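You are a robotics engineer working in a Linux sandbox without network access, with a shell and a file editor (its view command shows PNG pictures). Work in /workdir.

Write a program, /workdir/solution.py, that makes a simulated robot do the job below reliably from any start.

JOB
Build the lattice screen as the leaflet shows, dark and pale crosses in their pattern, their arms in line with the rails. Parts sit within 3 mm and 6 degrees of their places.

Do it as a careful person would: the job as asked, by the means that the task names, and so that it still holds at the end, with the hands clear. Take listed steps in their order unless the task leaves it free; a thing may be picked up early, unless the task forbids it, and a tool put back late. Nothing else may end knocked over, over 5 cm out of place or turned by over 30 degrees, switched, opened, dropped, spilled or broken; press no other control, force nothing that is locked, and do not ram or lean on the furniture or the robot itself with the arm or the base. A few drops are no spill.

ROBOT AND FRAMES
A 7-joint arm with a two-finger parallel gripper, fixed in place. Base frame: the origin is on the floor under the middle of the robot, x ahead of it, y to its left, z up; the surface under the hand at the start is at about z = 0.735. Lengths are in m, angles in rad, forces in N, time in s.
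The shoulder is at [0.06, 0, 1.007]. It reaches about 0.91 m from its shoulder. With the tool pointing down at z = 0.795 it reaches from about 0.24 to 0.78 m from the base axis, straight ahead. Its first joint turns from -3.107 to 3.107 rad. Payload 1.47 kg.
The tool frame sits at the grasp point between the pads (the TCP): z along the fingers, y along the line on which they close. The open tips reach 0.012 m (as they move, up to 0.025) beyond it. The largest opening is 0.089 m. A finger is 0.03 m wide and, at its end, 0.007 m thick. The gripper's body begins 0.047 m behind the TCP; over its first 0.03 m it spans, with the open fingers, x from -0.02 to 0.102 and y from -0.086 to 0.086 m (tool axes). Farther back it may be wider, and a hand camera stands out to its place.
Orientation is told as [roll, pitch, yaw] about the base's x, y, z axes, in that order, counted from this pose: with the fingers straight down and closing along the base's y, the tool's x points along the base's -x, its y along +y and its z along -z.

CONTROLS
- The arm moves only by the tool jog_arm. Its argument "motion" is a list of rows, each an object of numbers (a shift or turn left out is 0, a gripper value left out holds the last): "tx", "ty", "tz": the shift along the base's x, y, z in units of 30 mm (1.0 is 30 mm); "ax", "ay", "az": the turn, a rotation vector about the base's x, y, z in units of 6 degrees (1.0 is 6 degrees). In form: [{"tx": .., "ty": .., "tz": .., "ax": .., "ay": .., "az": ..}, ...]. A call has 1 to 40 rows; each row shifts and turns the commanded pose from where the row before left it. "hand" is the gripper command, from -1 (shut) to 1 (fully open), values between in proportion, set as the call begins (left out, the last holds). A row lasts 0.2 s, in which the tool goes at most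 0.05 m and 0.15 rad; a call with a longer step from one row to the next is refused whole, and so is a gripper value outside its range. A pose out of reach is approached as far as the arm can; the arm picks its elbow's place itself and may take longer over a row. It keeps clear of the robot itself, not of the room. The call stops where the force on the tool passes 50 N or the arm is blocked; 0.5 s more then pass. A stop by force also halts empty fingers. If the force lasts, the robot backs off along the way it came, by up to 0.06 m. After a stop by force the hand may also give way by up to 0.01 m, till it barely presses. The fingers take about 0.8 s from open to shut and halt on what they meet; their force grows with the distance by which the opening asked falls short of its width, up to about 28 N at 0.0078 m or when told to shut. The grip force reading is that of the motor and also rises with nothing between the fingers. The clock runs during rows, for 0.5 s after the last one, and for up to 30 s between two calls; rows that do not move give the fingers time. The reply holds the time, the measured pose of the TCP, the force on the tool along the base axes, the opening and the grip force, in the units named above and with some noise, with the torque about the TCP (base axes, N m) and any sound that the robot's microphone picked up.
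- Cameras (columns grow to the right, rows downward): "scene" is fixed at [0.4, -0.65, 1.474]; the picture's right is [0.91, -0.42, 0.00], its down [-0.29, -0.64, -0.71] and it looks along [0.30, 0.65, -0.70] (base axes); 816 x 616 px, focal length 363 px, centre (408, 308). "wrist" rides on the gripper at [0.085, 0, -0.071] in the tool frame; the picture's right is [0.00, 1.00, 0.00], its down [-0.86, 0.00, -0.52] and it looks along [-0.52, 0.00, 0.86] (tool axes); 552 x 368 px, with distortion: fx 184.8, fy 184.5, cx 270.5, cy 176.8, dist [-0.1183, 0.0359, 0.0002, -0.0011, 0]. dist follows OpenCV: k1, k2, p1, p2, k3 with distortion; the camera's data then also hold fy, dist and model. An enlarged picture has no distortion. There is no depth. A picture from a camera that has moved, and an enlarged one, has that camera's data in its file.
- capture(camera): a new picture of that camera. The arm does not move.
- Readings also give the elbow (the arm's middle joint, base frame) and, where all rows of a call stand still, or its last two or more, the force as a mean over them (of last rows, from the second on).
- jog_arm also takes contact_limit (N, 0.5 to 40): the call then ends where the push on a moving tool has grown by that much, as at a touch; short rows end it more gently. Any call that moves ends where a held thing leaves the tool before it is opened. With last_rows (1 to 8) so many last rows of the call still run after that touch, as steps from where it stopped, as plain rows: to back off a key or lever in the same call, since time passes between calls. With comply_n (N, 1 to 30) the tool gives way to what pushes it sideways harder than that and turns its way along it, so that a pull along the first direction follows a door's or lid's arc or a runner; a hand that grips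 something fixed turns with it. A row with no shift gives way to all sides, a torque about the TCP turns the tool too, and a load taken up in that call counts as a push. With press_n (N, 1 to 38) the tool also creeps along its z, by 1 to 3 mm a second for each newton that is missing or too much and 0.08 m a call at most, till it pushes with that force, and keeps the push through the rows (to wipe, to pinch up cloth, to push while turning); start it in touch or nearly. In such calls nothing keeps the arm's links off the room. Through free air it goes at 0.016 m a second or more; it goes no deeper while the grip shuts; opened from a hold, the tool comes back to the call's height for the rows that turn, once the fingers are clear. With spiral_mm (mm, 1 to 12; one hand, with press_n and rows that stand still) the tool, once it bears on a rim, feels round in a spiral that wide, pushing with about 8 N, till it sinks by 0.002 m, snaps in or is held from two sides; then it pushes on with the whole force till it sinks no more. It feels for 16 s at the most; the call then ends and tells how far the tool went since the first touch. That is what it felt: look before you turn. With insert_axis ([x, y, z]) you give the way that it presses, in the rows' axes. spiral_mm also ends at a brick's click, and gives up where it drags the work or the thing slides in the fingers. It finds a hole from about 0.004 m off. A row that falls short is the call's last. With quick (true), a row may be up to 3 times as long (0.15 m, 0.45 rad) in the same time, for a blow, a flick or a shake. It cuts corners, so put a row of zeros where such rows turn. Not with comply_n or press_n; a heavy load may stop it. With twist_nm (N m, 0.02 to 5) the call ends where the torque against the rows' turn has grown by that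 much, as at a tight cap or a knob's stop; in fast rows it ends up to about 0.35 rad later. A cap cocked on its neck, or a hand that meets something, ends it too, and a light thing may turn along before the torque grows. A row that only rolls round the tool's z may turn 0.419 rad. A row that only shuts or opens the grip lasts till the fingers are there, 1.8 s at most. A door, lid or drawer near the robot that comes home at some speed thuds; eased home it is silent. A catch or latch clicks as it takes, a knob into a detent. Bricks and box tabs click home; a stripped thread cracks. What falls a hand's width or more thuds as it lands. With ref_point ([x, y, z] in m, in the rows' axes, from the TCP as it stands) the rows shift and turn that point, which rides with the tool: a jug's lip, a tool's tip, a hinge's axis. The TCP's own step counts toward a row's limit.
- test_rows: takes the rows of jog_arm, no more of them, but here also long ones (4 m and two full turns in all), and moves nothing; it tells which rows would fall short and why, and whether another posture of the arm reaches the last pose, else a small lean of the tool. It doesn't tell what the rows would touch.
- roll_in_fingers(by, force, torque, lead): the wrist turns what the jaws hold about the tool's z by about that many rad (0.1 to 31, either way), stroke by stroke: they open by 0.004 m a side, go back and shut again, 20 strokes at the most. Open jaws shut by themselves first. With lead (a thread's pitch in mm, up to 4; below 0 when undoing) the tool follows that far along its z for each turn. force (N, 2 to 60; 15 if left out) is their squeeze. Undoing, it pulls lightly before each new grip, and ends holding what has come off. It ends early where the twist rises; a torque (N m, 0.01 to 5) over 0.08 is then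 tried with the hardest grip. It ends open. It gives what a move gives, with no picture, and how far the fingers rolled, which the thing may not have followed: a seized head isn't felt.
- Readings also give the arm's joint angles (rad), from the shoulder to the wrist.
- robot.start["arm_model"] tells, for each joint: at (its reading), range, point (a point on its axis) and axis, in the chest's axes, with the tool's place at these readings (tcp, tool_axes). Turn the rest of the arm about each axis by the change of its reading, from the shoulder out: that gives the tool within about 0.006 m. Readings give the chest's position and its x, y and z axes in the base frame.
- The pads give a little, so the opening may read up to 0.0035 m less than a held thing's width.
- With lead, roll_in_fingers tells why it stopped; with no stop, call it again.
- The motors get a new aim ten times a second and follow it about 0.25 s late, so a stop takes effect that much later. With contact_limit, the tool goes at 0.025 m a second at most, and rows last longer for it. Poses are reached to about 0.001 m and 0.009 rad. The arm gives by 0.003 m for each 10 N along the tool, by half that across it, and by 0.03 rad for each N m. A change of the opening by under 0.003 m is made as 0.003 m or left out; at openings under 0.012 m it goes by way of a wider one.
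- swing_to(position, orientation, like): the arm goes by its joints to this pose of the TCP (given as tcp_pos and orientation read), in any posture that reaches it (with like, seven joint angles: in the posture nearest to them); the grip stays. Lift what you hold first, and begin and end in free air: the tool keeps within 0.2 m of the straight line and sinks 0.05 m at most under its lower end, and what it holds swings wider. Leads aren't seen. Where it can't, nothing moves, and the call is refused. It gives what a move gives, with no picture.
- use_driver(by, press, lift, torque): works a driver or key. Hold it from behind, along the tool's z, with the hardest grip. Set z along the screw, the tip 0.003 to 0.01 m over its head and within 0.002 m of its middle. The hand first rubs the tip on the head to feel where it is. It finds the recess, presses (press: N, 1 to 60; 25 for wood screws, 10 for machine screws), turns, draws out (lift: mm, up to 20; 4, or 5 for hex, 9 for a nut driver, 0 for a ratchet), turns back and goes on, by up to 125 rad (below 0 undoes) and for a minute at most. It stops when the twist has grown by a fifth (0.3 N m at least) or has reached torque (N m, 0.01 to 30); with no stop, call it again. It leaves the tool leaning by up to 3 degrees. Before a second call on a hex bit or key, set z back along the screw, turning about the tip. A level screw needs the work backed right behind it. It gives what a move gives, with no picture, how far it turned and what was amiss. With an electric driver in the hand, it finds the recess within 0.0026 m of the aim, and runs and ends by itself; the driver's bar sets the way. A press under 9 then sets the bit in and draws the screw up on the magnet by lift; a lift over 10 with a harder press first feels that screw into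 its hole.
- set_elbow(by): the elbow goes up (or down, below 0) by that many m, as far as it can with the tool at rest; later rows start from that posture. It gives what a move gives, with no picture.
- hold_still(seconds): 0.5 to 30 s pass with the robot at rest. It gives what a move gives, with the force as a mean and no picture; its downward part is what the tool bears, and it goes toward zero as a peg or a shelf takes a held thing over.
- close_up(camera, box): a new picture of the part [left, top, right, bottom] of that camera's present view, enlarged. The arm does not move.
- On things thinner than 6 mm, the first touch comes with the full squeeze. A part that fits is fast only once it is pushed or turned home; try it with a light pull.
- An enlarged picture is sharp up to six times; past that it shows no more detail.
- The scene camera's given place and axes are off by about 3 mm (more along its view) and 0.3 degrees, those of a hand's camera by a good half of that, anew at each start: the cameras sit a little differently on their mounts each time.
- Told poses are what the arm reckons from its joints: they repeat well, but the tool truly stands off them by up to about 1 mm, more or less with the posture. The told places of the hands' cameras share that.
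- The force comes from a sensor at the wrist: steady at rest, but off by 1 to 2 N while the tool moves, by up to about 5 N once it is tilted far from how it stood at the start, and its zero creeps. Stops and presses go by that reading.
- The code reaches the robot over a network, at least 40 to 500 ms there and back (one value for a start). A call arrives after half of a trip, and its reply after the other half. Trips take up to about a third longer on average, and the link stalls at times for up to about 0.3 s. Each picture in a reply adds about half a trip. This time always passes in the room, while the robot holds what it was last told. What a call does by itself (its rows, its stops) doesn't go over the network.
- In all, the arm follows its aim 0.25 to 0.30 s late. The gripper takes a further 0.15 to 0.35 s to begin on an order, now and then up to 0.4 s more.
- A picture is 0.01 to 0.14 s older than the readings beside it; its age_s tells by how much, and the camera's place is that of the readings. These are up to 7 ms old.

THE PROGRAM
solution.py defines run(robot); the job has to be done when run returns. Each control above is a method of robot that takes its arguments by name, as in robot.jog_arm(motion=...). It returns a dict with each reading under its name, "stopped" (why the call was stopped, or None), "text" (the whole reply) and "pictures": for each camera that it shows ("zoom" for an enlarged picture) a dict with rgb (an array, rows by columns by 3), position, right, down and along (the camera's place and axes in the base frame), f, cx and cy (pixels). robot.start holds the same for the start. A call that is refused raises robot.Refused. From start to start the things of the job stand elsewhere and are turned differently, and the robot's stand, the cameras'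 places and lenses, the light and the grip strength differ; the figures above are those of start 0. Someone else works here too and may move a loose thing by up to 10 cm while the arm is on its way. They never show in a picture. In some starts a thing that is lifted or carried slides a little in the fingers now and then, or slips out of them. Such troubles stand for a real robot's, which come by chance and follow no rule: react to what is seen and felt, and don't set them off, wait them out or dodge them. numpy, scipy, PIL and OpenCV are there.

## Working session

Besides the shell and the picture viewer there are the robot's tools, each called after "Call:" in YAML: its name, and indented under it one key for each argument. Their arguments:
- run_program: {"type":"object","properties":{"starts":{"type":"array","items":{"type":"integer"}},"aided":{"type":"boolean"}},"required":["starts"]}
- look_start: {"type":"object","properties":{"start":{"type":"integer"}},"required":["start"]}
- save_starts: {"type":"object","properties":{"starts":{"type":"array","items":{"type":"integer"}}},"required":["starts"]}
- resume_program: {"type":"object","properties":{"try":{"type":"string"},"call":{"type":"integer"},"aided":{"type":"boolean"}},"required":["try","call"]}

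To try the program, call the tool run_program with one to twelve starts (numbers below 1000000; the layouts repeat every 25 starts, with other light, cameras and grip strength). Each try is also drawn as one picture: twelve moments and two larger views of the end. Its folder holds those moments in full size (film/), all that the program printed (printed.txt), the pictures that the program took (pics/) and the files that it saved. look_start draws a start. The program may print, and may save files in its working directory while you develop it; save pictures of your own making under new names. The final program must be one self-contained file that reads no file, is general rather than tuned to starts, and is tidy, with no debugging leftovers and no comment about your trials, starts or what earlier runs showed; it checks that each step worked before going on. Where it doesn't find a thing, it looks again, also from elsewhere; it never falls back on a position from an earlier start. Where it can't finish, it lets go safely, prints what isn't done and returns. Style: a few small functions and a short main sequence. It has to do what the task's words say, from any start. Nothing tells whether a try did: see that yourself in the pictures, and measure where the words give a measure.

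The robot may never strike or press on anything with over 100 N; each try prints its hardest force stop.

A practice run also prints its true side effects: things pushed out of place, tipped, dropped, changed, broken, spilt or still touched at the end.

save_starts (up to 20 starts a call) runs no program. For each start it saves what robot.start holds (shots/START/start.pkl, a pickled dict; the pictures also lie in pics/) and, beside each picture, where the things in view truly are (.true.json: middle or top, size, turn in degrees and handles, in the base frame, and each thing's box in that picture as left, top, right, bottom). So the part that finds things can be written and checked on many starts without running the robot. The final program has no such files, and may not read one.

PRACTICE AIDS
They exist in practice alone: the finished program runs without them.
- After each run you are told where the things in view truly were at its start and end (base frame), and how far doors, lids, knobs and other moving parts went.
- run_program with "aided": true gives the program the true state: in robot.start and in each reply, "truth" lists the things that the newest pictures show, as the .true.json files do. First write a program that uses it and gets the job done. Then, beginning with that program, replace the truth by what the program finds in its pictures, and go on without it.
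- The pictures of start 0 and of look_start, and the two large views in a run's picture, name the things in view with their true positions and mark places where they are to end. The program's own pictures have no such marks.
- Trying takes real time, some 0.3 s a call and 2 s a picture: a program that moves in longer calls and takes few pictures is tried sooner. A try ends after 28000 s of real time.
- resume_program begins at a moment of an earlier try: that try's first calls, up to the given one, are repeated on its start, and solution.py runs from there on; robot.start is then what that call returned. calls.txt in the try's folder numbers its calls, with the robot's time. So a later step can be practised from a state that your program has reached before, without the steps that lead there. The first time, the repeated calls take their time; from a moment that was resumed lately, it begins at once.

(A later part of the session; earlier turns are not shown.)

```bash
cd /workdir; cat src/f_build.py; cat src/z_dev.py
```

```text
# ---------------------------------------------------------------- the job

PATTERN = ("dark pale pale dark", "pale dark dark pale", "dark pale pale dark")
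# The fixed furnishings of the work mat, as they stand round the screen's foot.
FURNISHINGS = [("mat", pose((0, 0.0625, -0.025))),
               ("leaflet", pose((0, 0.14, -0.025), 60 * DEG * X) @ pose(0.15 * Y)),
               ("long rack", pose((0.255, 0.075, -0.019))),
               *(("rack", pose((x, y, -0.019))) for x in (-0.24, 0.24) for y in (-0.085, -0.15))]
SEAT = {"cross": 26 * MM, "finial": 14 * MM, "crest": 16 * MM, "rail": 61 * MM}


@dataclass(eq=False)
class Slot:
    """A place in the screen, along the rail of the slot below, and the part that is in it."""
    kind: str
    below: "Slot" = None
    along: float = 0.0
    dark: bool = False
    part: Thing = None

    def __str__(self):
        return f"{'dark ' * self.dark}{self.kind}"

    @property
    def pose(self):
        return self.below.part.pose @ pose((self.along, 0, 9 * MM + SEAT[self.kind]))

    def takes(self, thing):
        return (thing.kind, thing.dark) == (self.kind, self.dark)


def leaflet_steps(foot):
    rail, slots = Slot("foot", part=foot), []
    for tier in PATTERN:
        slots += [Slot("cross", rail, x * MM, tone == "dark") for x, tone in zip(HOLES["rail"], tier.split())]
        rail = Slot("rail", rail)
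        slots.append(rail)
    return slots + [Slot("crest", rail), Slot("finial", rail, -75 * MM), Slot("finial", rail, 75 * MM)]


def levelled(where, along):
    """The upright pose at this place whose x axis keeps its line and points the given way."""
    x = unit(where[:3, 0] * (1, 1, 0))
    x *= np.sign(x @ along)
    return frame(where[:3, 3], x, np.cross(Z, x), Z)


def turns_of(kind, where, step=180):
    """The pose turned about its own z axis in all the ways that are as good."""
    return [where @ pose(turn=angle * DEG * Z) for angle in range(0, 360, 15 if kind == "finial" else step)]


def misfit(kind, where, goal):
    """How far a part stands off its goal, in metres and radians."""
    if kind == "finial":
        angle = np.arccos(min(where[:3, 2] @ goal[:3, 2], 1))
    else:
        angle = min(np.linalg.norm(difference(one, other)[1])
                    for one in alike(kind, where) for other in turns_of(kind, goal))
    return np.linalg.norm(where[:3, 3] - goal[:3, 3]), angle


class Builder:
    def __init__(self, robot):
        self.arm = Arm(robot)
        self.linkage = self.arm.linkage
        self.foot, self.fixed, self.loose, self.slots = None, [], [], []
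        self.held, self.in_hand, self.grasp = None, None, None
        self.table, self.pale_tone = TABLE + 0.1, None

    # ---- what is where

    @property
    def placed(self):
        return [slot.part for slot in self.slots if slot.part]

    def things(self, without=None):
        return [thing for thing in self.fixed + self.loose + self.placed if thing is not without]

    def relief(self, without=None, finished=False):
        return Relief(self.things(without) + (self.finished_screen() if finished else []), self.table)

    def finished_screen(self):
        slots = leaflet_steps(self.foot)
        for slot in slots:
            slot.part = Thing(slot.kind, slot.pose)
        return [slot.part for slot in slots]

    def missing(self):
        """The open slots for which no part has been found."""
        spare, lacking = list(self.loose), []
        for slot in self.slots:
            part = slot.part or next(filter(slot.takes, spare), None)
            if not part:
                lacking.append(slot)
            elif part in spare:
                spare.remove(part)
        return lacking

    def in_range(self, point):
        """Whether a loose part could be at this point."""
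        if self.foot:
            x, y, _ = apply(inverse(self.foot.pose), point)
            if y < -0.25 or (abs(x) < 0.19 and y > 0.17):
                return False
        return 0.2 < np.linalg.norm((point - self.linkage.shoulder)[:2]) < 0.95

    # ---- getting about

    def travel(self, goal, relief=None):
        body = hand_points(round(self.arm.gap / (2 * MM)) * 2 * MM)
        if self.held:
            body = np.vstack([body, apply(self.in_hand, self.held.shape.skin)])
        detours = apply(self.foot.pose, [(x, y, 0) for x in (-0.24, 0, 0.24) for y in (-0.14, 0)]) if self.foot else []
        cruise = 0 if self.held else TABLE + 0.125
        rows = route(self.linkage, relief or self.relief(), self.arm.aim, goal, body, detours, cruise)
        if rows is None:
            raise Mishap("there is no free way")
        for chunk in np.array_split(np.array(rows), -(-len(rows) // 40)):
            if not self.arm.follow(chunk):
                raise Mishap(f"the arm was stopped: {self.arm.reply['stopped']}")
            self.arm.raise_elbow()
        if not self.arm.reached(goal):
            self.arm.aim = self.arm.tool
        self.arm.move(goal, rest=0)

    def view_from(self, tools, relief):
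        """Goes to the first of these tool poses that is in free air; tells whether there was one."""
        tools = np.array(tools)
        free = relief.admits(self.linkage, tools)[1] & (relief.margin_at(tools, hand_points(0.09)) > 0.02)
        if free.any():
            self.travel(tools[free.argmax()], relief)
        return free.any()

    def polar(self, azimuth, radius, height, twist, lean=0):
        """A tool pose round the shoulder; without twist the camera looks toward the robot."""
        place = self.linkage.shoulder * (1, 1, 0) + (radius * np.cos(azimuth), radius * np.sin(azimuth), height)
        return pose(place, (azimuth - np.pi - twist) * Z) @ DOWN @ pose(turn=lean * Y)

    def get_ready(self):
        """Takes up a plain posture, high above the table."""
        x, y, _ = self.arm.tool[:3, 3] - self.linkage.shoulder
        self.arm.move(nudged(self.arm.tool, max(1.08 - self.arm.tool[2, 3], 0) * Z))
        self.arm.swing(self.polar(np.arctan2(y, x), 0.45, 1.08, -90 * DEG))

    def tour(self, round_):
        """Pictures of the whole table within reach; each round takes them from other places."""
        radius, twists = ((0.53, (-90, 90)), (0.45, (-135, 135)), (0.6, (-30, 30)))[round_ % 3]
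        self.arm.grip(0.089)
        relief, views = self.relief(), []
        for twist, azimuths in zip(twists, (range(100, 0, -16), range(0, 101, 16))):
            for azimuth in azimuths:
                tools = [self.polar(azimuth * DEG, radius - inward, height, twist * DEG)
                         for inward in (0, 0.06, 0.12) for height in (1.02, 1.06, 1.1)]
                if self.view_from(tools, relief):
                    views += [self.arm.picture(box) for box in ([15, 25, 292, 210], [250, 25, 527, 210])]
        return views

    def look_at(self, points, sights):
        """Pictures of the points, one for each (twist, lean) in degrees that the arm can take."""
        relief, middle, views = self.relief(), (points.min(axis=0) + points.max(axis=0)) / 2, []
        x, y, _ = middle - self.linkage.shoulder
        for twist, lean in sights:
            tool = self.polar(np.arctan2(y, x), 0, 0, twist * DEG, lean * DEG)
            camera = tool @ WRIST_CAMERA
            if self.view_from([nudged(tool, middle - camera[:3, 3] - distance * camera[:3, 2])
                               for distance in (0.22, 0.26, 0.3, 0.34, 0.38)], relief):
                views.append(self.arm.picture_of(points))
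        return views

    # ---- looking for things

    def find_foot(self, views):
        """Finds the screen's foot, and by looks at it from all sides how the camera sits."""
        found = search(views, [rest for rest in RESTS if rest[0] == "foot"], self.in_range)
        note("feet", [(thing.place.round(3), round(thing.support, 2)) for thing in found])
        if not found:
            raise Mishap("the screen's foot is not to be seen")
        self.set_foot(found[0].pose)
        self.table += 0.1
        looks = self.look_at(self.foot.points, [(90, 0), (90, -30), (45, 25), (0, 0), (0, -20), (-45, 25),
                                                (-90, -30), (-90, 0)])
        where = calibrate([(SHAPES["foot"], self.foot.pose, looks)])[0]
        where = calibrate([(SHAPES["foot"], settle("foot", where, looks).pose, looks)])[0]
        self.set_foot(where)
        racks = [thing for thing in self.fixed if thing.kind.endswith("rack")]
        poses = calibrate([(SHAPES["rail"], self.foot.pose, looks + best_views(views, "rail", where))]
                          + [(rack.shape, rack.pose, best_views(views, rack.kind, rack.pose)) for rack in racks])
        self.set_foot(poses[0])
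        note("foot", self.foot.pose.round(4), "mount", (np.concatenate(difference(np.eye(4), View.mount)) * 1000).round(2), fit(SHAPES["rail"], poses[0], looks)[1], [(p[:3, 3] - r.place).round(4) for p, r in zip(poses[1:], racks)])
        if fit(SHAPES["rail"], poses[0], looks)[1] < SURE["rail"]:
            self.foot, self.fixed, self.table, View.mount = None, [], TABLE + 0.1, np.eye(4)
            raise Mishap("the screen's foot is not where it seemed to be")
        self.slots = leaflet_steps(self.foot)
        return looks

    def set_foot(self, where):
        self.foot = Thing("foot", levelled(where, np.cross(where[:3, 3] - self.linkage.shoulder, Z)))
        self.fixed = [self.foot] + [Thing(kind, self.foot.pose @ place) for kind, place in FURNISHINGS]
        self.table = self.foot.place[2] - 34 * MM

    def take_stock(self, views):
        """Checks the known parts against these pictures, and looks for the missing ones in them."""
        def still_there(thing):
            shown = best_views(views, thing.kind, thing.pose)
            if shown:
                thing.pose, thing.support = fit(thing.shape, thing.pose, shown, 3, 5)
            return thing.sureness > 1

        self.loose = list(filter(still_there, self.loose))
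        kinds = {slot.kind for slot in self.missing()}
        found = []
        for thing in search(views, [rest for rest in RESTS if rest[0] in kinds], self.in_range):
            if not any(thing.overlaps(other) for other in self.things() + found):
                found.append(thing)
        tones = {thing: thing.tone(views) for thing in found if thing.kind == "cross"}
        self.pale_tone = self.pale_tone or max(tones.values(), default=None)
        for thing in found:
            thing.dark = thing in tones and bool(tones[thing] < 0.52 * self.pale_tone)
            note("found", thing.kind, thing.dark, thing.place.round(4), round(thing.support, 2), round(slant(thing.pose) / DEG), round(tones.get(thing, 0)))
            if any(slot.takes(thing) for slot in self.missing()):
                self.loose.append(thing)
        self.ground()

    def ground(self):
        """Sets the parts that rest on the table or the mat to just that height."""
        for thing, level in itertools.product(self.loose, (self.table, self.fixed[1].place[2])):
            sunk = level - thing.points[:, 2].min()
            if -1.5 * MM < sunk < 3 * MM:
                thing.pose = nudged(thing.pose, sunk * Z)

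    def inspect(self):
        """Looks at the parts that are uppermost in the screen, and opens the slots that are amiss."""
        filled = [slot for slot in self.slots if slot.part]
        uppermost = [slot for slot in filled if not any(
            other.below is slot or (other.kind == "rail" and other.below is slot.below and other is not slot)
            for other in filled)]
        if uppermost:
            views = self.look_at(np.vstack([slot.part.points for slot in uppermost]), [(125, 0), (-125, 0)])
            for slot in uppermost:
                thing, slot.part = slot.part, None
                if self.refine(thing, views, 1, 3):
                    self.loose.append(thing)
                    self.accept(slot, thing)

    def accept(self, slot, thing):
        """Counts the part as built in if it sits well."""
        shift, angle = misfit(slot.kind, thing.pose, slot.pose)
        note("MISFIT", str(slot), round(shift * 1000, 1), round(angle / DEG, 1), thing.place.round(4))
        if shift < 2 * MM and angle < 4 * DEG:
            self.loose.remove(thing)
            slot.part = thing
            if slot.kind == "rail":
                thing.pose = levelled(thing.pose, self.foot.pose[:3, 0])

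    def survey(self):
        """Finds out anew where everything is."""
        self.inspect()
        views = []
        for round_ in range(3):
            views += self.tour(round_)
            if not self.slots:
                views += self.find_foot(views)
            self.take_stock(views)
            note("missing", [str(slot) for slot in self.missing()])
            if not self.missing():
                break
        note(dump(self))

    def refine(self, thing, views, shift, turn):
        """Corrects a thing's pose from close pictures; tells whether they show it there."""
        others = [other for other in self.loose + self.placed + [self.held] if other and other is not thing
                  and np.linalg.norm(other.place - thing.place) < other.shape.size + 0.12]
        views = [view.behind(others) for view in views]
        shape = SHAPES["rail"] if thing is self.foot else thing.shape
        where, thing.support = fit(shape, thing.pose, views, shift, turn)
        if thing.sureness < 1.4:
            rough, _ = climb(shape, thing.pose, views, 5 * MM, 8 * MM / shape.size)
            other, support = fit(shape, rough, views, shift, turn)
            if support > thing.support + 0.05:
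                where, thing.support = other, support
        note("refine", thing.kind, round(thing.support, 2), (difference(thing.pose, where)[0] / MM).round(1), (difference(thing.pose, where)[1] / DEG).round(1), show(views[-1], shape, where))
        if thing.sureness > 1:
            thing.pose = where
        return thing.sureness > 1

    def look_at_held(self, also=()):
        """Measures how the part lies in the fingers; gives the picture."""
        tool, thing = self.arm.tool, self.held
        if self.arm.gap < self.grasp.width - 5 * MM:
            raise Mishap(f"the {thing.kind} is not in the fingers")
        thing.pose = tool @ self.in_hand
        view = self.arm.picture_of(np.vstack([thing.points, *also]))
        turn = (0.7, 3, 0.7) if thing.kind in ("rail", "crest") and self.grasp.firm else 3
        trials = grid(np.arange(-12, 13, 3) * MM, np.arange(-9, 19, 3) * MM, np.arange(-30, 31, 3) * DEG)
        slides = pose(trials[:, :1] * X + trials[:, 1:2] * Z, trials[:, 2:] * Y)
        middle = pose(self.in_hand[:3, 3] * (1, 0, 1))
        poses = tool @ middle @ slides @ inverse(middle) @ self.in_hand
        slid = poses[rate(thing.shape, poses, [view], 1.5 * MM).argmax()]
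        where, thing.support = fit(thing.shape, thing.pose, [view], 0.6, turn, tool)
        other, support = fit(thing.shape, slid, [view], (5, 1, 5), turn, tool, (3, 2.5, 2, 1.5, 1, 1, 0.7, 0.7))
        note("held", thing.kind, round(thing.support, 2), (difference(self.in_hand, inverse(tool) @ where)[0] / MM).round(1), (difference(self.in_hand, inverse(tool) @ where)[1] / DEG).round(1), "slid", round(support, 2), (difference(self.in_hand, inverse(tool) @ other)[0] / MM).round(1), (difference(self.in_hand, inverse(tool) @ other)[1] / DEG).round(1))
        if support > thing.support + 0.04:
            where, thing.support = other, support
        note(show(view, thing.shape, where))
        if thing.sureness > 0.7:
            thing.pose, self.in_hand = where, inverse(tool) @ where
        return view

    # ---- handling parts

    def pick(self, thing, where, way):
        note("PICK", thing.kind, thing.dark, where[:3, 3].round(4), "firm", way.firm, "cost", round(way.cost, 2), way.width, way.opening, "slant", round(slant(where @ way.tool) / DEG))
        arm, thing.pose = self.arm, where
        arm.grip(way.opening)
        self.travel(backed(thing.pose @ way.tool, APPROACH))
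        views = []
        for _ in range(2):
            views.append(arm.picture_of(thing.points))
            before = thing.place.copy()
            if not self.refine(thing, views, (2, 2, 0.6), 4) or np.linalg.norm(thing.place - before) > 6 * MM:
                raise Mishap(f"the {thing.kind} is not where it was")
            if len(views) == 1:
                arm.move(backed(thing.pose @ way.tool, 35 * MM), rest=0)
            arm.glide(thing.pose @ way.tool, 5 * MM, contact_limit=6)
            if np.linalg.norm(difference(arm.tool, thing.pose @ way.tool)[0]) > 3 * MM:
                raise Mishap(f"the fingers met something at the {thing.kind}")
        arm.grip(0)
        self.loose = [other for other in self.loose if other is not thing]
        self.held, self.grasp, thing.moves = thing, way, thing.moves + 1
        self.in_hand = inverse(arm.tool) @ thing.pose @ way.tool @ inverse(way.hold)
        self.in_hand[1, 3] = inverse(way.hold)[1, 3]
        arm.move(nudged(arm.aim, 22 * MM * Z), pace=8 * MM)
        self.look_at_held()

    def lower(self, goal):
        """Lets the held part down on its goal; tells whether it came to bear at the right height."""
        arm, tool = self.arm, goal @ inverse(self.in_hand)
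        arm.move(nudged(tool, 15 * MM * Z), pace=5 * MM, rest=0)
        for limit in (4, 10 if self.grasp.firm else 5):
            free = arm.glide(nudged(tool, -5 * MM * Z), 1.5 * MM, rest=0, contact_limit=limit)
            high = arm.tool[2, 3] - tool[2, 3]
            note("lowered, high by", round(high * 1000, 1), free, (apply(arm.tool @ self.in_hand, self.held.shape.low * Z) - apply(goal, self.held.shape.low * Z)).round(4))
            if high < 2.5 * MM:
                break
        if high < 2.5 * MM and not free:
            return True
        arm.move(nudged(arm.tool, max(HOVER - high, 5 * MM) * Z), pace=5 * MM)
        return False

    def put(self, goals, bearer=None):
        """Sets the held part on the best of the goals, which may ride on a bearer that is looked at first."""
        thing, bearer_pose = self.held, bearer.pose if bearer else None
        for attempt in range(8):
            goal, in_hand = self.deliver(goals), self.in_hand
            self.travel(nudged(goal @ inverse(in_hand), HOVER * Z))
            view = self.look_at_held([apply(goal, lattice((-0.06, -0.02, -0.035), (0.06, 0.02, -0.025), 1))])
            shift, turn = difference(in_hand, self.in_hand)
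            if np.linalg.norm(shift) > 3 * MM or np.linalg.norm(turn) > 4 * DEG:
                continue
            if bearer and thing.kind != "rail":
                self.refine(bearer, [view], 0.7, (0.1, 0.1, 0.3))
                goal = bearer.pose @ inverse(bearer_pose) @ goal
            aside = 0.5 * MM * np.sqrt(attempt) * np.array([np.cos(2.4 * attempt), np.sin(2.4 * attempt), 0])
            if self.lower(nudged(goal, aside)):
                self.let_go(goal)
                if not self.refine(thing, [self.arm.picture_of(thing.points)], (1.5, 1.5, 1), 3):
                    raise Mishap(f"the {thing.kind} did not stay where it was put")
                return
        raise Mishap(f"the {thing.kind} does not go in")

    def let_go(self, where):
        thing, self.held = self.held, None
        thing.pose = where
        self.loose.append(thing)
        self.arm.grip(self.grasp.opening)
        self.arm.move(backed(self.arm.aim, RETREAT), pace=10 * MM)

    def parking(self, thing, relief, lying=False):
        """(cost, pose) for the places where the part can wait and is easy to take again."""
        kind, mat, rest = thing.kind, self.fixed[1].pose, np.eye(4)
        if lying:
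            roll = np.arcsin(thing.pose[2, 0]) * np.sign(thing.pose[2, 1])
            rest = LYING @ pose(turn=np.clip(np.round(roll / (15 * DEG)), -1, 1) * 15 * DEG * Z)
        places = []
        for rack in [] if lying else self.fixed:
            holes = {"cross": HOLES.get(rack.kind, ()), "finial": HOLES.get(rack.kind, ()),
                     "crest": [0] * (rack.kind == "long rack")}.get(kind, ())
            places += [(0, rack.place[2] + 6 * MM, where) for x in holes for where in turns_of(
                kind, rack.pose @ pose((x * MM, 0, 6 * MM + SEAT[kind])), 15 if kind == "cross" else 180)]
        if lying or kind in ("rail", "crest"):
            height = -apply(rest, thing.shape.skin)[:, 2].min()
            places += [(1, mat[2, 3], mat @ pose((x, y, height), turn * DEG * Z) @ rest) for x, y, turn in
                       grid(np.arange(-0.3, 0.31, 0.03), np.arange(-0.21, 0.06, 0.03), range(0, 360, 30))]
        goals = []
        for cost, level, where in places:
            points = apply(where, thing.shape.skin[::3])
            points[:, 2] = np.maximum(points[:, 2], level) + 7.5 * MM
            if relief.margin(points) >= 8 * MM and apply(inverse(mat), points)[:, 1].min() > -0.25:
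                goals.append((cost + np.linalg.norm(where[:3, 3] - thing.place), where))
        poses, again = np.reshape([where for _, where in goals], (-1, 4, 4)), []
        for tool, opening in retakes(kind, rest):
            margins = relief.margin_at(poses @ tool, hand_points(opening)[::3])
            again.append(workable(self.linkage, relief, poses @ tool, APPROACH)
                         + np.where(margins >= 4 * MM, crowding(margins), np.inf))
        return [(cost + more, where) for (cost, where), more in zip(goals, np.min(again, axis=0)) if more < np.inf]

    def plan(self, thing, goals, firm, relief=None):
        """The best pickup that also serves one of the goals, as (cost, pose, grasp), or None."""
        relief, best, serving = relief or self.relief(without=thing), None, 0
        if not goals or thing.moves > 4 or relief.margin(thing.points + 14 * MM * Z) == 0:
            return None
        for cost, where, way in pickups(self.linkage, relief, thing, firm)[:40]:
            if best and cost > best[0] - serving / 2:
                break
            goal = delivery(self.linkage, relief, goals, way.hold, way.opening)
            if goal and (not best or cost + goal[0] < best[0]):
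                best, serving = (cost + goal[0], where, way), goal[0]
        return best

    def deliver(self, goals):
        """The best goal for the part as it really lies in the fingers."""
        now = self.arm.tool @ self.in_hand
        goals = [(cost + 0.1 * np.linalg.norm(where[:3, :3] - now[:3, :3]), where) for cost, where in goals]
        goal = delivery(self.linkage, self.relief(), goals, inverse(self.in_hand), self.grasp.opening)
        if not goal:
            raise Mishap(f"the {self.held.kind} lies badly in the fingers")
        return goal[1]

    def park(self, thing, lying=False):
        """Moves the part to where it is easy to take; tells whether it can."""
        goals = self.parking(thing, self.relief(without=thing, finished=True), lying)
        pickup = self.plan(thing, goals, firm=False)
        note("PARK", thing.kind, thing.place.round(3), lying, len(goals), bool(pickup))
        if pickup:
            self.pick(thing, *pickup[1:])
            self.put(goals)
        return bool(pickup)

    def install(self, slot, parts):
        """Puts the handiest of the parts in the slot; tells whether one can be taken firmly enough."""
        goals = [(0, where) for where in turns_of(slot.kind, slot.pose)]
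        plans = {thing: self.plan(thing, goals, firm=True) for thing in parts}
        thing = min(filter(plans.get, parts), default=None,
                    key=lambda thing: plans[thing][0] + 8 * min(self.distance_from_screen(thing), 0.18))
        if thing:
            self.pick(thing, *plans[thing][1:])
            self.put(goals, slot.below.part)
            self.accept(slot, thing)
        return bool(thing)

    def distance_from_screen(self, thing):
        x, y, _ = apply(inverse(self.foot.pose), thing.place)
        return np.hypot(max(abs(x) - 0.1, 0), y)

    def on_screen(self, thing):
        x, y, z = apply(inverse(self.foot.pose), thing.points).T
        return ((abs(x) < 0.105) & (abs(y) < 0.02) & (z > 0)).any()

    def clear_site(self):
        """Parks the parts that the rising screen would shut in."""
        later = Relief(self.fixed + self.finished_screen(), self.table)
        for thing in sorted(self.loose, key=self.distance_from_screen):
            distance, behind = self.distance_from_screen(thing), apply(inverse(self.foot.pose), thing.place)[1] > -0.03
            upright = slant(thing.pose) < 25 * DEG
            if upright and (distance > 0.15 or (thing.kind == "cross" and not behind)):
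                continue
            ways = pickups(self.linkage, later, thing, firm=upright)
            if (not ways or (behind and distance < 0.13) or (not upright and distance < 0.2)
                    or leeway(later, ways[0][1] @ ways[0][2].tool, ways[0][2].opening) < (8 * MM if upright else 0)):
                self.park(thing)

    def fill(self, slot):
        """Does the next thing that is needed to get a part into this slot."""
        intruders = list(filter(self.on_screen, self.loose))
        if self.install(slot, list(filter(slot.takes, intruders or self.loose))):
            return
        parts = intruders or sorted(filter(slot.takes, self.loose), key=self.distance_from_screen)
        lying = [thing for thing in parts if thing.kind in ("cross", "finial")]
        neighbours = [other for other in self.loose if not other.moves and other not in parts
                      and any(np.linalg.norm(other.place - thing.place) < 0.15 for thing in parts)]
        if not (any(map(self.park, parts)) or any(self.park(thing, lying=True) for thing in lying)
                or any(map(self.park, neighbours))):
            raise Mishap(f"no {slot} can be taken")

    def open_slots(self):
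        return [slot for slot in self.slots if not slot.part]

    def build(self):
        """Fills the slots in the leaflet's order, and looks each tier over before going on."""
        self.clear_site()
        while self.open_slots():
            slot = self.open_slots()[0]
            self.fill(slot)
            if slot.part and slot.along > 0.05:
                self.inspect()

    def recover(self):
        """Gets the hand empty and clear of everything."""
        arm = self.arm
        if self.held and arm.gap > 5 * MM:
            self.put(self.parking(self.held, self.relief(finished=True)))
        self.held = None
        arm.glide(nudged(backed(arm.tool, 30 * MM), 30 * MM * Z))


def run(robot):
    builder = Builder(robot)
    for attempt in range(3):
        try:
            if attempt:
                builder.recover()
            if not builder.foot:
                builder.get_ready()
            builder.survey()
            if SURVEY_ONLY: return
            builder.build()
            break
        except Mishap as mishap:
            print("Looking again:", mishap)
            note("MISHAP", mishap)
    print("Not done:", [str(slot) for slot in builder.open_slots()])


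_LOG = None
_N = [0]
def note(*a):
    global _LOG
    import time
    if _LOG is None: _LOG = open('log.txt', 'w')
    with np.printoptions(suppress=True, linewidth=250):
        print(f"{time.process_time():.0f}", *(str(x).replace('\n', ' ').replace('np.float64','').replace('array','') for x in a), file=_LOG, flush=True)
def show(view, shape, where):
    _N[0] += 1
    im = np.clip(255 * (np.maximum(view.rgb, 0) / 255) ** 0.65, 0, 255).astype(np.uint8)
    e = shape.outline((inverse(where) @ view.camera)[:3, 3]); P = apply(where, e[:, :3])
    for p, ok in zip(view.project(P), view.sees(P)):
        if abs(p).max() < 5000: cv2.circle(im, tuple(np.round(p * 16).astype(int)), 9, (0, 255, 0) if ok else (255, 0, 0), -1, cv2.LINE_AA, 4)
    cv2.imwrite(f'fit{_N[0]:03d}.jpg', im[..., ::-1])
    return f'fit{_N[0]:03d}'
def dump(b):
    import pickle
    _N[0] += 1
    pickle.dump([(t.kind, t.pose, t.dark) for t in [b.foot] + b.loose], open(f'lay{_N[0]:03d}.pkl', 'wb'))
    return f'lay{_N[0]:03d}'
SURVEY_ONLY = False
```

View /workdir/m.png

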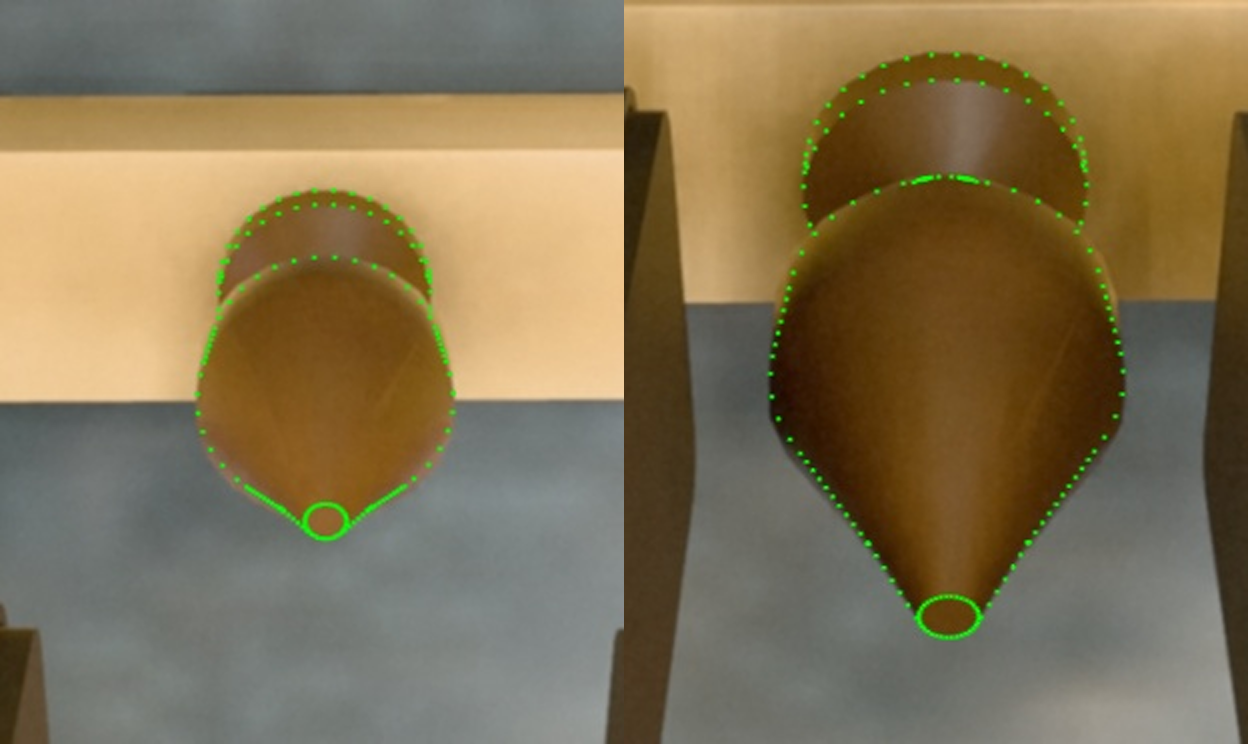

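```bash
cd /workdir; cat t_shape.py; echo ------; cat t_fin.py; echo -----; cat ut.py; echo ----; cat sim.py; echo
```

```text
import sol_dev as S, ut, glob, numpy as np, sys
from sol_dev import *
def tune(build,p,sets,steps=(0.4,0.2,0.1),frozen=(),sig=0.3):
    p=np.array(p,float)
    def score(p):
        sh=build(p); a=n=0
        for T,vs in sets:
            for v in vs:
                _,_,o,c=match_edges(v,sh,T,1.2*MM); s=max(sig*MM*v.scale(T[:3,3]),0.7)
                a+=(c*np.exp(-(o/s)**2)).sum(); n+=len(o)
        return a/n
    for st in steps:
        for rep in range(2):
            sh=build(p); sets[:]=[(fit(sh,T,vs,(1.5,1,0.7,0.7))[0],vs) for T,vs in sets]; best=score(p)
            for i in range(len(p)):
                if i in frozen: continue
                for d in (st,-st):
                    q=p.copy(); q[i]+=d; s=score(q)
                    if s>best+2e-4: best,p=s,q; break
        print(st,round(best,3),p.round(2).tolist(),flush=True)
    for T,vs in sets: print(T[:3,3].round(4),np.degrees(Rotation.from_matrix(T[:3,:3]).as_rotvec()).round(2))
    return p
fs=sorted(glob.glob('runs/008_start0/pics/*_zoom.png')); V=[View(ut.load(f)) for f in fs]
F=pose((0.4008,0.4084,0.761),(0,0,-45*DEG)); C=pose((0.405,0.234,0.778),(0,0,94*DEG)); R=pose((0.484,0.453,0.768),(0,0,-20*DEG))
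F,C=calibrate([(SHAPES['foot'],F,V[:10]),(SHAPES['cross'],C,V[10:17])])
if __name__=='__main__':
  if sys.argv[1]=='a':
    def cross(p):
        sp=[(0,p[0]),(p[1],p[2]),(p[3],p[4]),(p[5],p[6]),(p[7],p[8]),(p[9],p[10]),(p[11],p[12]),(p[13],p[12]),(p[13]+.001,p[14]),(p[15],p[14]),(p[16],p[17])]
        ar=[(9,p[18]),(p[19],p[20]),(p[21],p[22]),(p[23],p[24]),(p[25],p[26])]
        return Shape(Lathe(mirrored(sp)),Lathe(mirrored(ar),pose(turn=90*DEG*Y)))
    tune(cross,[10,3,9.7,7.5,7.8,11,4.2,15.5,6.7,20,4.3,23,8,26,3.75,32,34,2.4,3.8,12,2.9,17,5.6,21.5,2.9,24,3.9],[(C,V[10:17])],(0.3,0.15))
  else:
    tune(lambda p:Shape(bar(p[0],p[1],p[2],lift=-1-p[2]/2),bar(p[3],p[4],18,(-p[5],-p[6],p[6],p[5]),p[7],lift=8)),[250,90,16,200,26,75,25,8.5],[(F,V[:12])],(1,0.4,0.15))
    tune(lambda p:Shape(Slab(mirrored([(0,p[0]),(p[1],p[2]),(p[3],p[4]),(p[5],p[6]),(p[7],p[8])]),-16,p[9])),[24,13,16.5,29,10,42,3,50,-6,14],[(R,V[17:23])],(0.5,0.2))
    P=F[:3,3]; u=unit(X-Y); v=unit(X+Y)
    ims=[]
    for i,(du,dv) in ((24,(0.24,-0.12)),(26,(0.255,0.075))):
        c=ut.load(fs[i]); ims.append(ut.rect(c,(P+du*u+dv*v)*[1,1,0]+[0,0,0.756],u,v,0.26,0.13,0.0002,0.01))
    ut.save(np.vstack(ims))
------
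import sol_dev as S, ut, glob, numpy as np, pickle
from sol_dev import *
src=open('t_shape.py').read(); exec(src[src.index('def tune'):src.index('fs=sorted')])
V=[View.taken(ut.load(f),0.0887) for f in sorted(glob.glob('runs/008_start0/pics/*_zoom.png'))]
F=pose((0.4008,0.4084,0.769),(0,0,-45*DEG)); C=pose((0.405,0.234,0.778),(0,0,94*DEG))
F,C=calibrate([(SHAPES['rail'],F,V[:10]),(SHAPES['cross'],C,V[10:17])]); print(F[:3,3],Rotation.from_matrix(F[:3,:3]).as_rotvec()/DEG,C[:3,3],difference(np.eye(4),View.mount))
V+=[View.taken(ut.load(f'runs/006_start0/pics/{i}_zoom.png'),0.0887) for i in ('009','019')]
things,_=pickle.load(open('found0.pkl','rb'))
T=[p for k,p,s in things if k=='finial'][1]; vs=best_views(V,'finial',T,7); print([round(v.scale(T[:3,3])) for v in vs])
T,s=fit(SHAPES['finial'],T,vs); print(T[:3,3],s)
def b(p): return Shape(Lathe(peg(-22)+[(-13.999,p[0]),(p[1],p[0]),(p[2],p[3]),(p[4],p[5]),(p[6],p[7]),(p[8],p[9]),(p[10],p[11]),(22,p[12])]))
sets=[(T,vs)]
p=tune(b,[9,-11.5,-7.5,4.5,-2,8.5,4,10,10,8,16,4.7,1.5],sets,(0.8,0.4,0.2),sig=0.4)
ut.save(ut.tile([ut.overlay(S,v,[(b(p),sets[0][0])],0.03,500) for v in vs[:3]],3))
for k,p,s in things:
    if 'rack' in k and s>0.7:
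        vs=best_views(V,k,p)
        if vs: p,s=fit(SHAPES[k],p,vs); print(k,len(vs),round(s,2),(p[:3,3]-F[:3,3])@ut.U,(p[:3,3]-F[:3,3])@ut.V,p[2,3])
-----
import json,numpy as np,cv2,glob
from PIL import Image
def load(f):
    d=json.load(open(f.replace('.png','.json')))
    d={k:(np.array(v) if isinstance(v,list) else v) for k,v in d.items()}
    d['rgb']=np.array(Image.open(f).convert('RGB')); return d
def proj(c,P):
    v=np.asarray(P)-c['position']; z=v@c['along']; x=v@c['right']/z; y=v@c['down']/z
    if 'dist' in c:
        k=c['dist']; q=x*x+y*y; r=1+k[0]*q+k[1]*q*q
        x,y=x*r+2*k[2]*x*y+k[3]*(q+2*x*x), y*r+k[2]*(q+2*y*y)+2*k[3]*x*y
    return np.stack([c['cx']+c['f']*x,c['cy']+c.get('fy',c['f'])*y],-1)
def rect(c,O,ex,ey,w,h,res,grid=None):
    xs=np.arange(-w/2,w/2,res); ys=np.arange(h/2,-h/2,-res)
    P=np.array(O)+xs[None,:,None]*np.array(ex)+ys[:,None,None]*np.array(ey)
    uv=proj(c,P).astype(np.float32)
    im=cv2.remap(c['rgb'],uv[...,0],uv[...,1],cv2.INTER_CUBIC)
    if grid:
        o=im.copy()
        for k in range(-200,200):
            x=int(round((k*grid+w/2)/res)); y=int(round((h/2-k*grid)/res))
            col=(0,255,0) if k%5==0 else (255,255,255)
            cv2.line(o,(x,0),(x,9999),col,1); cv2.line(o,(0,y),(9999,y),col,1)
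            if k%5==0:
                cv2.putText(im,f'{k*grid*1000:.0f}',(x+2,12),0,0.45,(0,0,255),1); cv2.putText(im,f'{k*grid*1000:.0f}',(2,y-2),0,0.45,(0,0,255),1)
        im=cv2.addWeighted(im,0.8,o,0.2,0)
    return im
def save(im,f='/workdir/m.png'): Image.fromarray(im).save(f)
def ray(c,u,v): 
    return c['along']+c['right']*(u-c['cx'])/c['f']+c['down']*(v-c['cy'])/c['f']
def at(c,u,v,z):
    d=ray(c,u,v); return c['position']+d*(z-c['position'][2])/d[2]
U=np.array([1,-1,0])/2**.5; V=np.array([1,1,0])/2**.5
B={0:(0,.571),1:(0,.671),2:(0,.521),3:(-.1,.621),4:(-.05,.621),5:(0,.521),6:(.05,.671),7:(-.05,.621),8:(-.15,.571),9:(0,.621),10:(0,.571),11:(-.1,.571)}
def W(s,u,v,z): return U*(B[s][0]+u)+V*(B[s][1]+v)+np.array([0,0,z])
def overlay(S,view,items,half=None,mag=1,centre=None):
    im=np.clip(255*(view.rgb/255)**0.7,0,255).astype(np.uint8)
    o=np.zeros(2)
    if half:
        c=view.project(items[0][1][:3,3] if centre is None else centre); h=half*view.scale(items[0][1][:3,3]); 
        mag=mag/(2*h); o=c-h
        im=cv2.warpAffine(im,np.array([[mag,0,-o[0]*mag],[0,mag,-o[1]*mag]]),(int(round(2*h*mag)),)*2,flags=cv2.INTER_CUBIC)
    else: im=cv2.warpAffine(im,np.array([[mag,0,0],[0,mag,0.]]),(int(im.shape[1]*mag),int(im.shape[0]*mag)),flags=cv2.INTER_CUBIC)
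    for shape,T in items:
        e=shape.outline((S.inverse(T)@view.camera)[:3,3])
        for p in (view.project(S.apply(T,e[:,:3]))-o)*mag:
            if abs(p).max()<5000: cv2.circle(im,tuple(np.round(p*16).astype(int)),10,(0,255,0),-1,cv2.LINE_AA,4)
    return im
def tile(ims,c):
    h=max(i.shape[0] for i in ims); w=max(i.shape[1] for i in ims)
    out=np.zeros((h*((len(ims)+c-1)//c),w*c,3),np.uint8)
    for k,i in enumerate(ims): out[k//c*h:k//c*h+i.shape[0],k%c*w:k%c*w+i.shape[1]]=i
    return out
def truth(s): return json.load(open(f'/workdir/shots/{s}/pics/000_scene.true.json'))['things']
----
"""Offline planning harness: kinematic stand-in for the robot, perfect vision."""
import sys, pickle, time, os, numpy as np, cv2
import sol_dev as S
from sol_dev import *
import ut
def layout(s):
    if os.path.exists(f'lay{s}.pkl'): return pickle.load(open(f'lay{s}.pkl','rb'))
    L,_=pickle.load(open(f'found{s}.pkl','rb')); tr=ut.truth(s); out=[]; n={}
    for kind,T,sup in L:
        if kind.endswith('rack') or (kind!='foot' and sup<SURE[kind]): continue
        dark=False
        if kind=='cross':
            t=min(tr,key=lambda t:np.linalg.norm(T[:3,3]-t['centre'])); dark=t['name'].startswith('dark')
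        out.append((kind,T,dark))
    return out
class FakeArm(Arm):
    def __init__(self,start):
        self.linkage=Linkage(start); self.tool=self.aim=pose(start['tcp_pos'])@DOWN; self.gap=0.089; self.reply={'stopped':None,'force':[0,0,0]}; self.rows=0
    def follow(self,poses,**o):
        self.tool=self.aim=np.array(poses[-1]); self.rows+=len(poses); return True
    def raise_elbow(self): pass
    def grip(self,gap): self.gap=gap or self.width
    def picture_of(self,p): return None
class Fake(Builder):
    def __init__(self,s):
        start=pickle.load(open(f'shots/{s%25}/start.pkl','rb'))
        Arm0=S.Arm; S.Arm=lambda robot:FakeArm(start); Builder.__init__(self,None); S.Arm=Arm0
        L=layout(s); self.set_foot(L[0][1]); self.slots=leaflet_steps(self.foot); self.story=[]
        for k,T,d in L[1:]:
            t=Thing(k,T,1,d)
            if any(sl.takes(t) for sl in self.missing()): self.loose.append(t)
        self.ground()
    def survey(self): pass
    def refine(self,*a,**k): return True
    def look_at_held(self,*a,**k): self.held.pose=self.arm.tool@self.in_hand
    def lower(self,goal,*a): self.arm.follow([goal@inverse(self.in_hand)]); return True
    def pick(self,thing,where,way):
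        self.arm.width=way.width; m=leeway(self.relief(without=thing),where@way.tool,way.opening)
        self.story.append(f"{thing.kind[:3]}{'' if way.firm else '*'}{slant(where@way.tool)/DEG:.0f}/{m*1000:.0f}")
        Builder.pick(self,thing,where,way)
    def let_go(self,where):
        m=leeway(self.relief(),self.arm.tool,self.grasp.opening)
        self.story[-1]+=f">{'S' if abs(apply(inverse(self.foot.pose),where[:3,3])[:2]).max()<0.08 and where[2,3]>0.79 else 'P'}{slant(self.arm.tool)/DEG:.0f}/{m*1000:.0f}"
        Builder.let_go(self,where)
def top(b,tools=(),px=1100,centre=None,span=1.1):
    im=np.full((px*3//5,px,3),235,np.uint8); I=inverse(b.foot.pose); c=np.array([0,0.05]) if centre is None else apply(I,centre)[:2]
    items=[(t.points,{'mat':(200,210,220),'leaflet':(250,250,250),'rack':(220,200,140),'long rack':(220,200,140),'foot':(150,110,80),'rail':(190,120,70),'crest':(200,60,60),'finial':(60,140,60),'cross':(70,40,20) if t.dark else (240,170,60)}[t.kind]) for t in b.things()]
    items+=[(apply(T,hand_points(g)),(0,0,255)) for T,g in tools]
    for P,col in sorted(items,key=lambda it:it[0][:,2].mean()):
        q=(apply(I,P)[:,:2]-c)*(1,-1)*px/span+(px/2,px*0.3)
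        for x,y in np.unique(q.astype(int),axis=0): cv2.circle(im,(int(x),int(y)),0 if col==(0,0,255) else max(1,int(0.0015*px/span)),col,-1)
    return im
if __name__=='__main__':
    for s in eval(sys.argv[1]):
        t=time.time(); b=Fake(s); msg=''
        try:
            b.build()
        except Mishap as m: msg=m
        print(s,f'{time.time()-t:.0f}s','open',len(b.open_slots()),msg,'|',*[x for x in b.story if not(x.startswith('cro0/') and '>S0' in x and not x.startswith(('cro0/2>','cro0/4>')))],flush=True)
```

```bash
cd /workdir; grep -n -i "finial" runs/011_start0/log.txt | cut -c1-230 | head -60; echo; grep -n -i "finial" runs/011_start6/log.txt | cut -c1-230 | head -30; ls runs/011_start0/pics | tail -5; head -5 runs/011_start0/calls.txt; cat runs/011_start0/pics/$(ls runs/011_start0/pics | grep json | tail -1)
```

```text
50:51 found finial False [0.5359 0.378  0.7661] 0.75 0 0
53:51 found finial False [0.5118 0.0159 0.7656] 0.64 0 0
69:53 PARK finial [0.536 0.378 0.766] False 260 True
70:53 PICK finial False [0.5359 0.378  0.7659] firm True cost -0.37 0.02 0.032 slant 0
74:53 refine finial 0.82 [-0.3 -0.1  0.1] [-0.1  0.1  0.4] fit002
77:53 refine finial 0.84 [0.2 0.1 0.6] [-0.4  0.2  2.3] fit003
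81:53 held finial 0.79 [ 0.2  0.3 -0.3] [-1.6 -0.4  0.4] slid 0.82 [ 1.6  0.3 -2.1] [-1.6 -2.1  0.5]
85:54 held finial 0.67 [ 0.1 -0.3 -0. ] [ 0.  -0.1  0.1] slid 0.7 [ 0.9 -0.3 -1. ] [ 0.1 -1.   0. ]
92:54 refine finial 0.8 [-0.5 -0.2  0.1] [-0.1  0.1 -0. ] fit006
697:125 PICK finial False [0.6158 0.2986 0.7695] firm True cost -0.37 0.02 0.032 slant 0
701:125 refine finial 0.86 [-0.2 -0.3 -0. ] [ 0.2 -0.2  0. ] fit139
704:125 refine finial 0.84 [0.2 0.2 0.5] [-0.1  0.1  0.1] fit140
708:126 held finial 0.77 [ 0.2 -0.2 -0.3] [0.2 0.3 0.2] slid 0.82 [ 2.8 -0.1 -3.6] [ 0.1 -3.2 -0.4]
712:127 held finial 0.75 [-0.1  0.1  0.1] [-0.1  0.4 -0.1] slid 0.76 [-0.6  0.1  0.6] [-0.2  0.4 -0. ]
723:128 held finial 0.73 [-0.4  0.2 -0.2] [-0.3 -1.6  0.1] slid 0.75 [-1.7  0.1  1.1] [-0.1 -1.1  0. ]
734:128 held finial 0.71 [-0.1  0.   0. ] [-0.2 -1.1 -0. ] slid 0.25 [-0.5 -0.1  9.3] [ -0.7 -25.6  -0.2]
745:129 held finial 0.72 [-0.1 -0.2  0. ] [-0.3 -1.4 -0.1] slid 0.28 [-0.6 -0.1  9. ] [  1.6 -25.2   0.5]
756:129 held finial 0.76 [-0.1  0.2  0. ] [ 0.2 -1.4  0.1] slid 0.75 [-0.1  0.2 -0.1] [ 0.2 -2.1  0. ]
767:130 held finial 0.76 [0.  0.1 0. ] [ 0.2 -0.9  0.1] slid 0.73 [ 1.   0.1 -1.1] [-0.  -2.1 -0. ]
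778:130 held finial 0.74 [-0.1 -0.1 -0.1] [-0.2 -1.1  0. ] slid 0.75 [-0.2 -0.1 -0. ] [-0.1 -1.1  0. ]
789:131 held finial 0.75 [ 0.1 -0.4  0.1] [ 0.  -0.9 -0.1] slid 0.75 [ 0.9 -0.4 -0.7] [-0.1 -1.6 -0.2]
798:131 MISHAP the finial does not go in
801:134 held finial 0.75 [-0.3  0.5 -0.3] [ 0.3 -0.3  0.1] slid 0.76 [-0.4  0.6 -0.2] [ 0.1 -0.3  0.1]
811:135 held finial 0.71 [ 0.   0.1 -0. ] [-0.8  0.3 -0.1] slid 0.71 [ 0.3  0.1 -0.3] [-0.8  0.1 -0.1]
821:137 held finial 0.76 [ 0.2 -0.6  0.1] [-0.2  2.4 -0.1] slid 0.75 [ 0.9 -0.7 -0.7] [-0.1  2.  -0.1]
830:137 refine finial 0.7 [-0.6 -0.1  0. ] [-0.4 -1.2  0.2] fit161
876:147 PICK finial False [0.2265 0.4613 0.7697] firm True cost -0.37 0.02 0.032 slant 0
880:148 refine finial 0.77 [-0.  -0.2 -0. ] [ 0.1 -0.3 -0.6] fit164
883:148 refine finial 0.78 [0.2 0.2 0.6] [-0.4  0.2 -0.1] fit165
887:148 held finial 0.76 [ 0.   0.1 -0.3] [-1.8  0.6  0.1] slid 0.79 [ 2.4  0.1 -3.1] [-2.  -2.5 -0.3]
891:149 held finial 0.72 [-0.  -0.2 -0.1] [ 0.1  0.1 -0. ] slid 0.77 [ 1.8 -0.2 -2.3] [-0.  -2.3 -0. ]
902:150 held finial 0.76 [-0.1  0.5  0.1] [ 0.9 -3.1  0.1] slid 0.76 [-0.   0.6  0. ] [ 0.9 -3.5 -0. ]
913:150 held finial 0.73 [-0.1 -0.5 -0.1] [ 0.3 -2.1  0. ] slid 0.63 [ 2.6 -0.4 -3.3] [ 0.2 -5.4 -0.2]
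924:151 held finial 0.72 [-0.2 -0.  -0.2] [ 0.4 -2.2  0. ] slid 0.73 [ 0.3 -0.  -0.8] [ 0.5 -2.9 -0.1]
935:151 held finial 0.74 [-0.1 -0.  -0.1] [ 0.2 -2.1 -0. ] slid 0.74 [-0.2 -0.  -0.1] [ 0.2 -2.1 -0. ]
946:152 held finial 0.74 [-0.1  0.3 -0.1] [ 0.2 -2.2 -0.1] slid 0.75 [-0.1  0.3 -0.1] [ 0.1 -2.2 -0.1]
954:152 refine finial 0.71 [ 0.1 -0.4  0.4] [-0.2 -0.1  0.2] fit179
955:152 MISFIT finial 0.6 0.2 [0.3491 0.4606 1.0025]
956:153 PICK finial False [0.5117 0.0158 0.7659] firm True cost -0.37 0.02 0.032 slant 1
960:154 refine finial 0.77 [ 0.1  0.  -0. ] [-0.3  0.5 -0. ] fit180
963:154 refine finial 0.74 [0.5 0.  1. ] [-0.2  0.5  1.9] fit181
967:154 held finial 0.79 [ 0.  -0.1  0.1] [ 2.4 -0.4  0.1] slid 0.8 [ 0.2 -0.1 -0.1] [ 2.4 -0.6  0.1]
971:155 held finial 0.7 [-0.1 -0.3 -0.1] [-0.1  0.1  0. ] slid 0.69 [ 1.2 -0.2 -1.8] [-0.2 -2.1  0. ]
979:155 refine finial 0.83 [-0.4 -0.2  0.2] [ 0.1  0.1 -0. ] fit185
980:155 MISFIT finial 0.4 0.1 [0.4546 0.3541 1.002 ]
987:156 refine finial 0.67 [-0.1  0.1 -0.1] [ 0.4 -0.1  0. ] fit187
988:156 MISFIT finial 0.6 0.3 [0.349  0.4607 1.0024]
989:156 refine finial 0.63 [ 0.3 -0.3  0. ] [ 0.1 -0.  -0. ] fit188
990:156 MISFIT finial 0.5 0.1 [0.4549 0.3538 1.002 ]

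64:49 found finial False [0.8355 0.2901 0.7663] 0.67 0 0
68:49 found finial False [0.6613 0.1115 0.7654] 0.56 1 0
833:165 PICK finial False [0.6613 0.1113 0.7657] firm True cost -0.37 0.02 0.032 slant 0
837:165 refine finial 0.83 [-0.2 -0.1 -0.1] [-0.   0.5 -0.1] fit158
840:165 refine finial 0.85 [0.1 0.1 0.3] [-0.1  0.1 -1.3] fit159
844:165 held finial 0.81 [ 0.1  0.  -0.1] [ 0.8 -0.4  0.6] slid 0.83 [ 1.   0.1 -1.2] [ 0.8 -1.5 -0.2]
848:167 held finial 0.74 [-0.1 -0.2 -0.1] [-0.1  0.1  0. ] slid 0.75 [ 2.1 -0.2 -2.8] [-0.1 -2.9  0. ]
856:167 refine finial 0.85 [ 0.5  0.2 -0.1] [-0.1 -0.2  0. ] fit163
857:167 MISFIT finial 0.6 0.2 [0.4537 0.4971 1.0011]
858:167 PICK finial False [0.8357 0.2903 0.7657] firm True cost 0.63 0.02 0.032 slant 30
862:168 refine finial 0.7 [-0.3  0.3  0.2] [-0.1 -0.1  0. ] fit164
865:168 refine finial 0.82 [-0.  -0.1  0. ] [ 0.2  0.6 -0. ] fit165
869:168 held finial 0.73 [ 0.3 -0.2 -0.2] [-0.7  0.6 -0.4] slid 0.75 [ 2.6 -0.2 -2.8] [-0.7 -0.2 -0.5]
873:169 held finial 0.55 [ 0.1 -0.2  0. ] [0.1 0.1 0.1] slid 0.59 [ 3.3 -0.1 -3.4] [ 0.  -1.1 -0. ]
881:169 refine finial 0.67 [0.7 0.5 0.6] [0.2 0.2 0. ] fit169
882:169 MISFIT finial 1.0 0.3 [0.5603 0.3917 1.0018]
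889:169 refine finial 0.65 [ 0.2 -0.1  0.1] [0.2 0.3 0. ] fit171
890:169 MISFIT finial 0.8 0.2 [0.4539 0.497  1.0013]
891:170 refine finial 0.6 [ 0.3 -0.1  0.1] [-0.1 -0.1  0. ] fit172
892:170 MISFIT finial 1.2 0.1 [0.5606 0.3915 1.0018]
865_zoom.png
869_zoom.json
869_zoom.png
872_zoom.json
872_zoom.png
1 1.8 s jog_arm
2 3.4 s swing_to
3 4.3 s jog_arm
4 7.9 s jog_arm
5 8.8 s jog_arm
{"position": [0.2871, 0.4184, 1.1927], "right": [0.0926, 0.9957, 0.0045], "down": [0.8536, -0.0818, 0.5145], "along": [0.5126, -0.0438, -0.8576], "f": 552.3, "cx": 255.3, "cy": 199.1, "age_s": 0.027}
```

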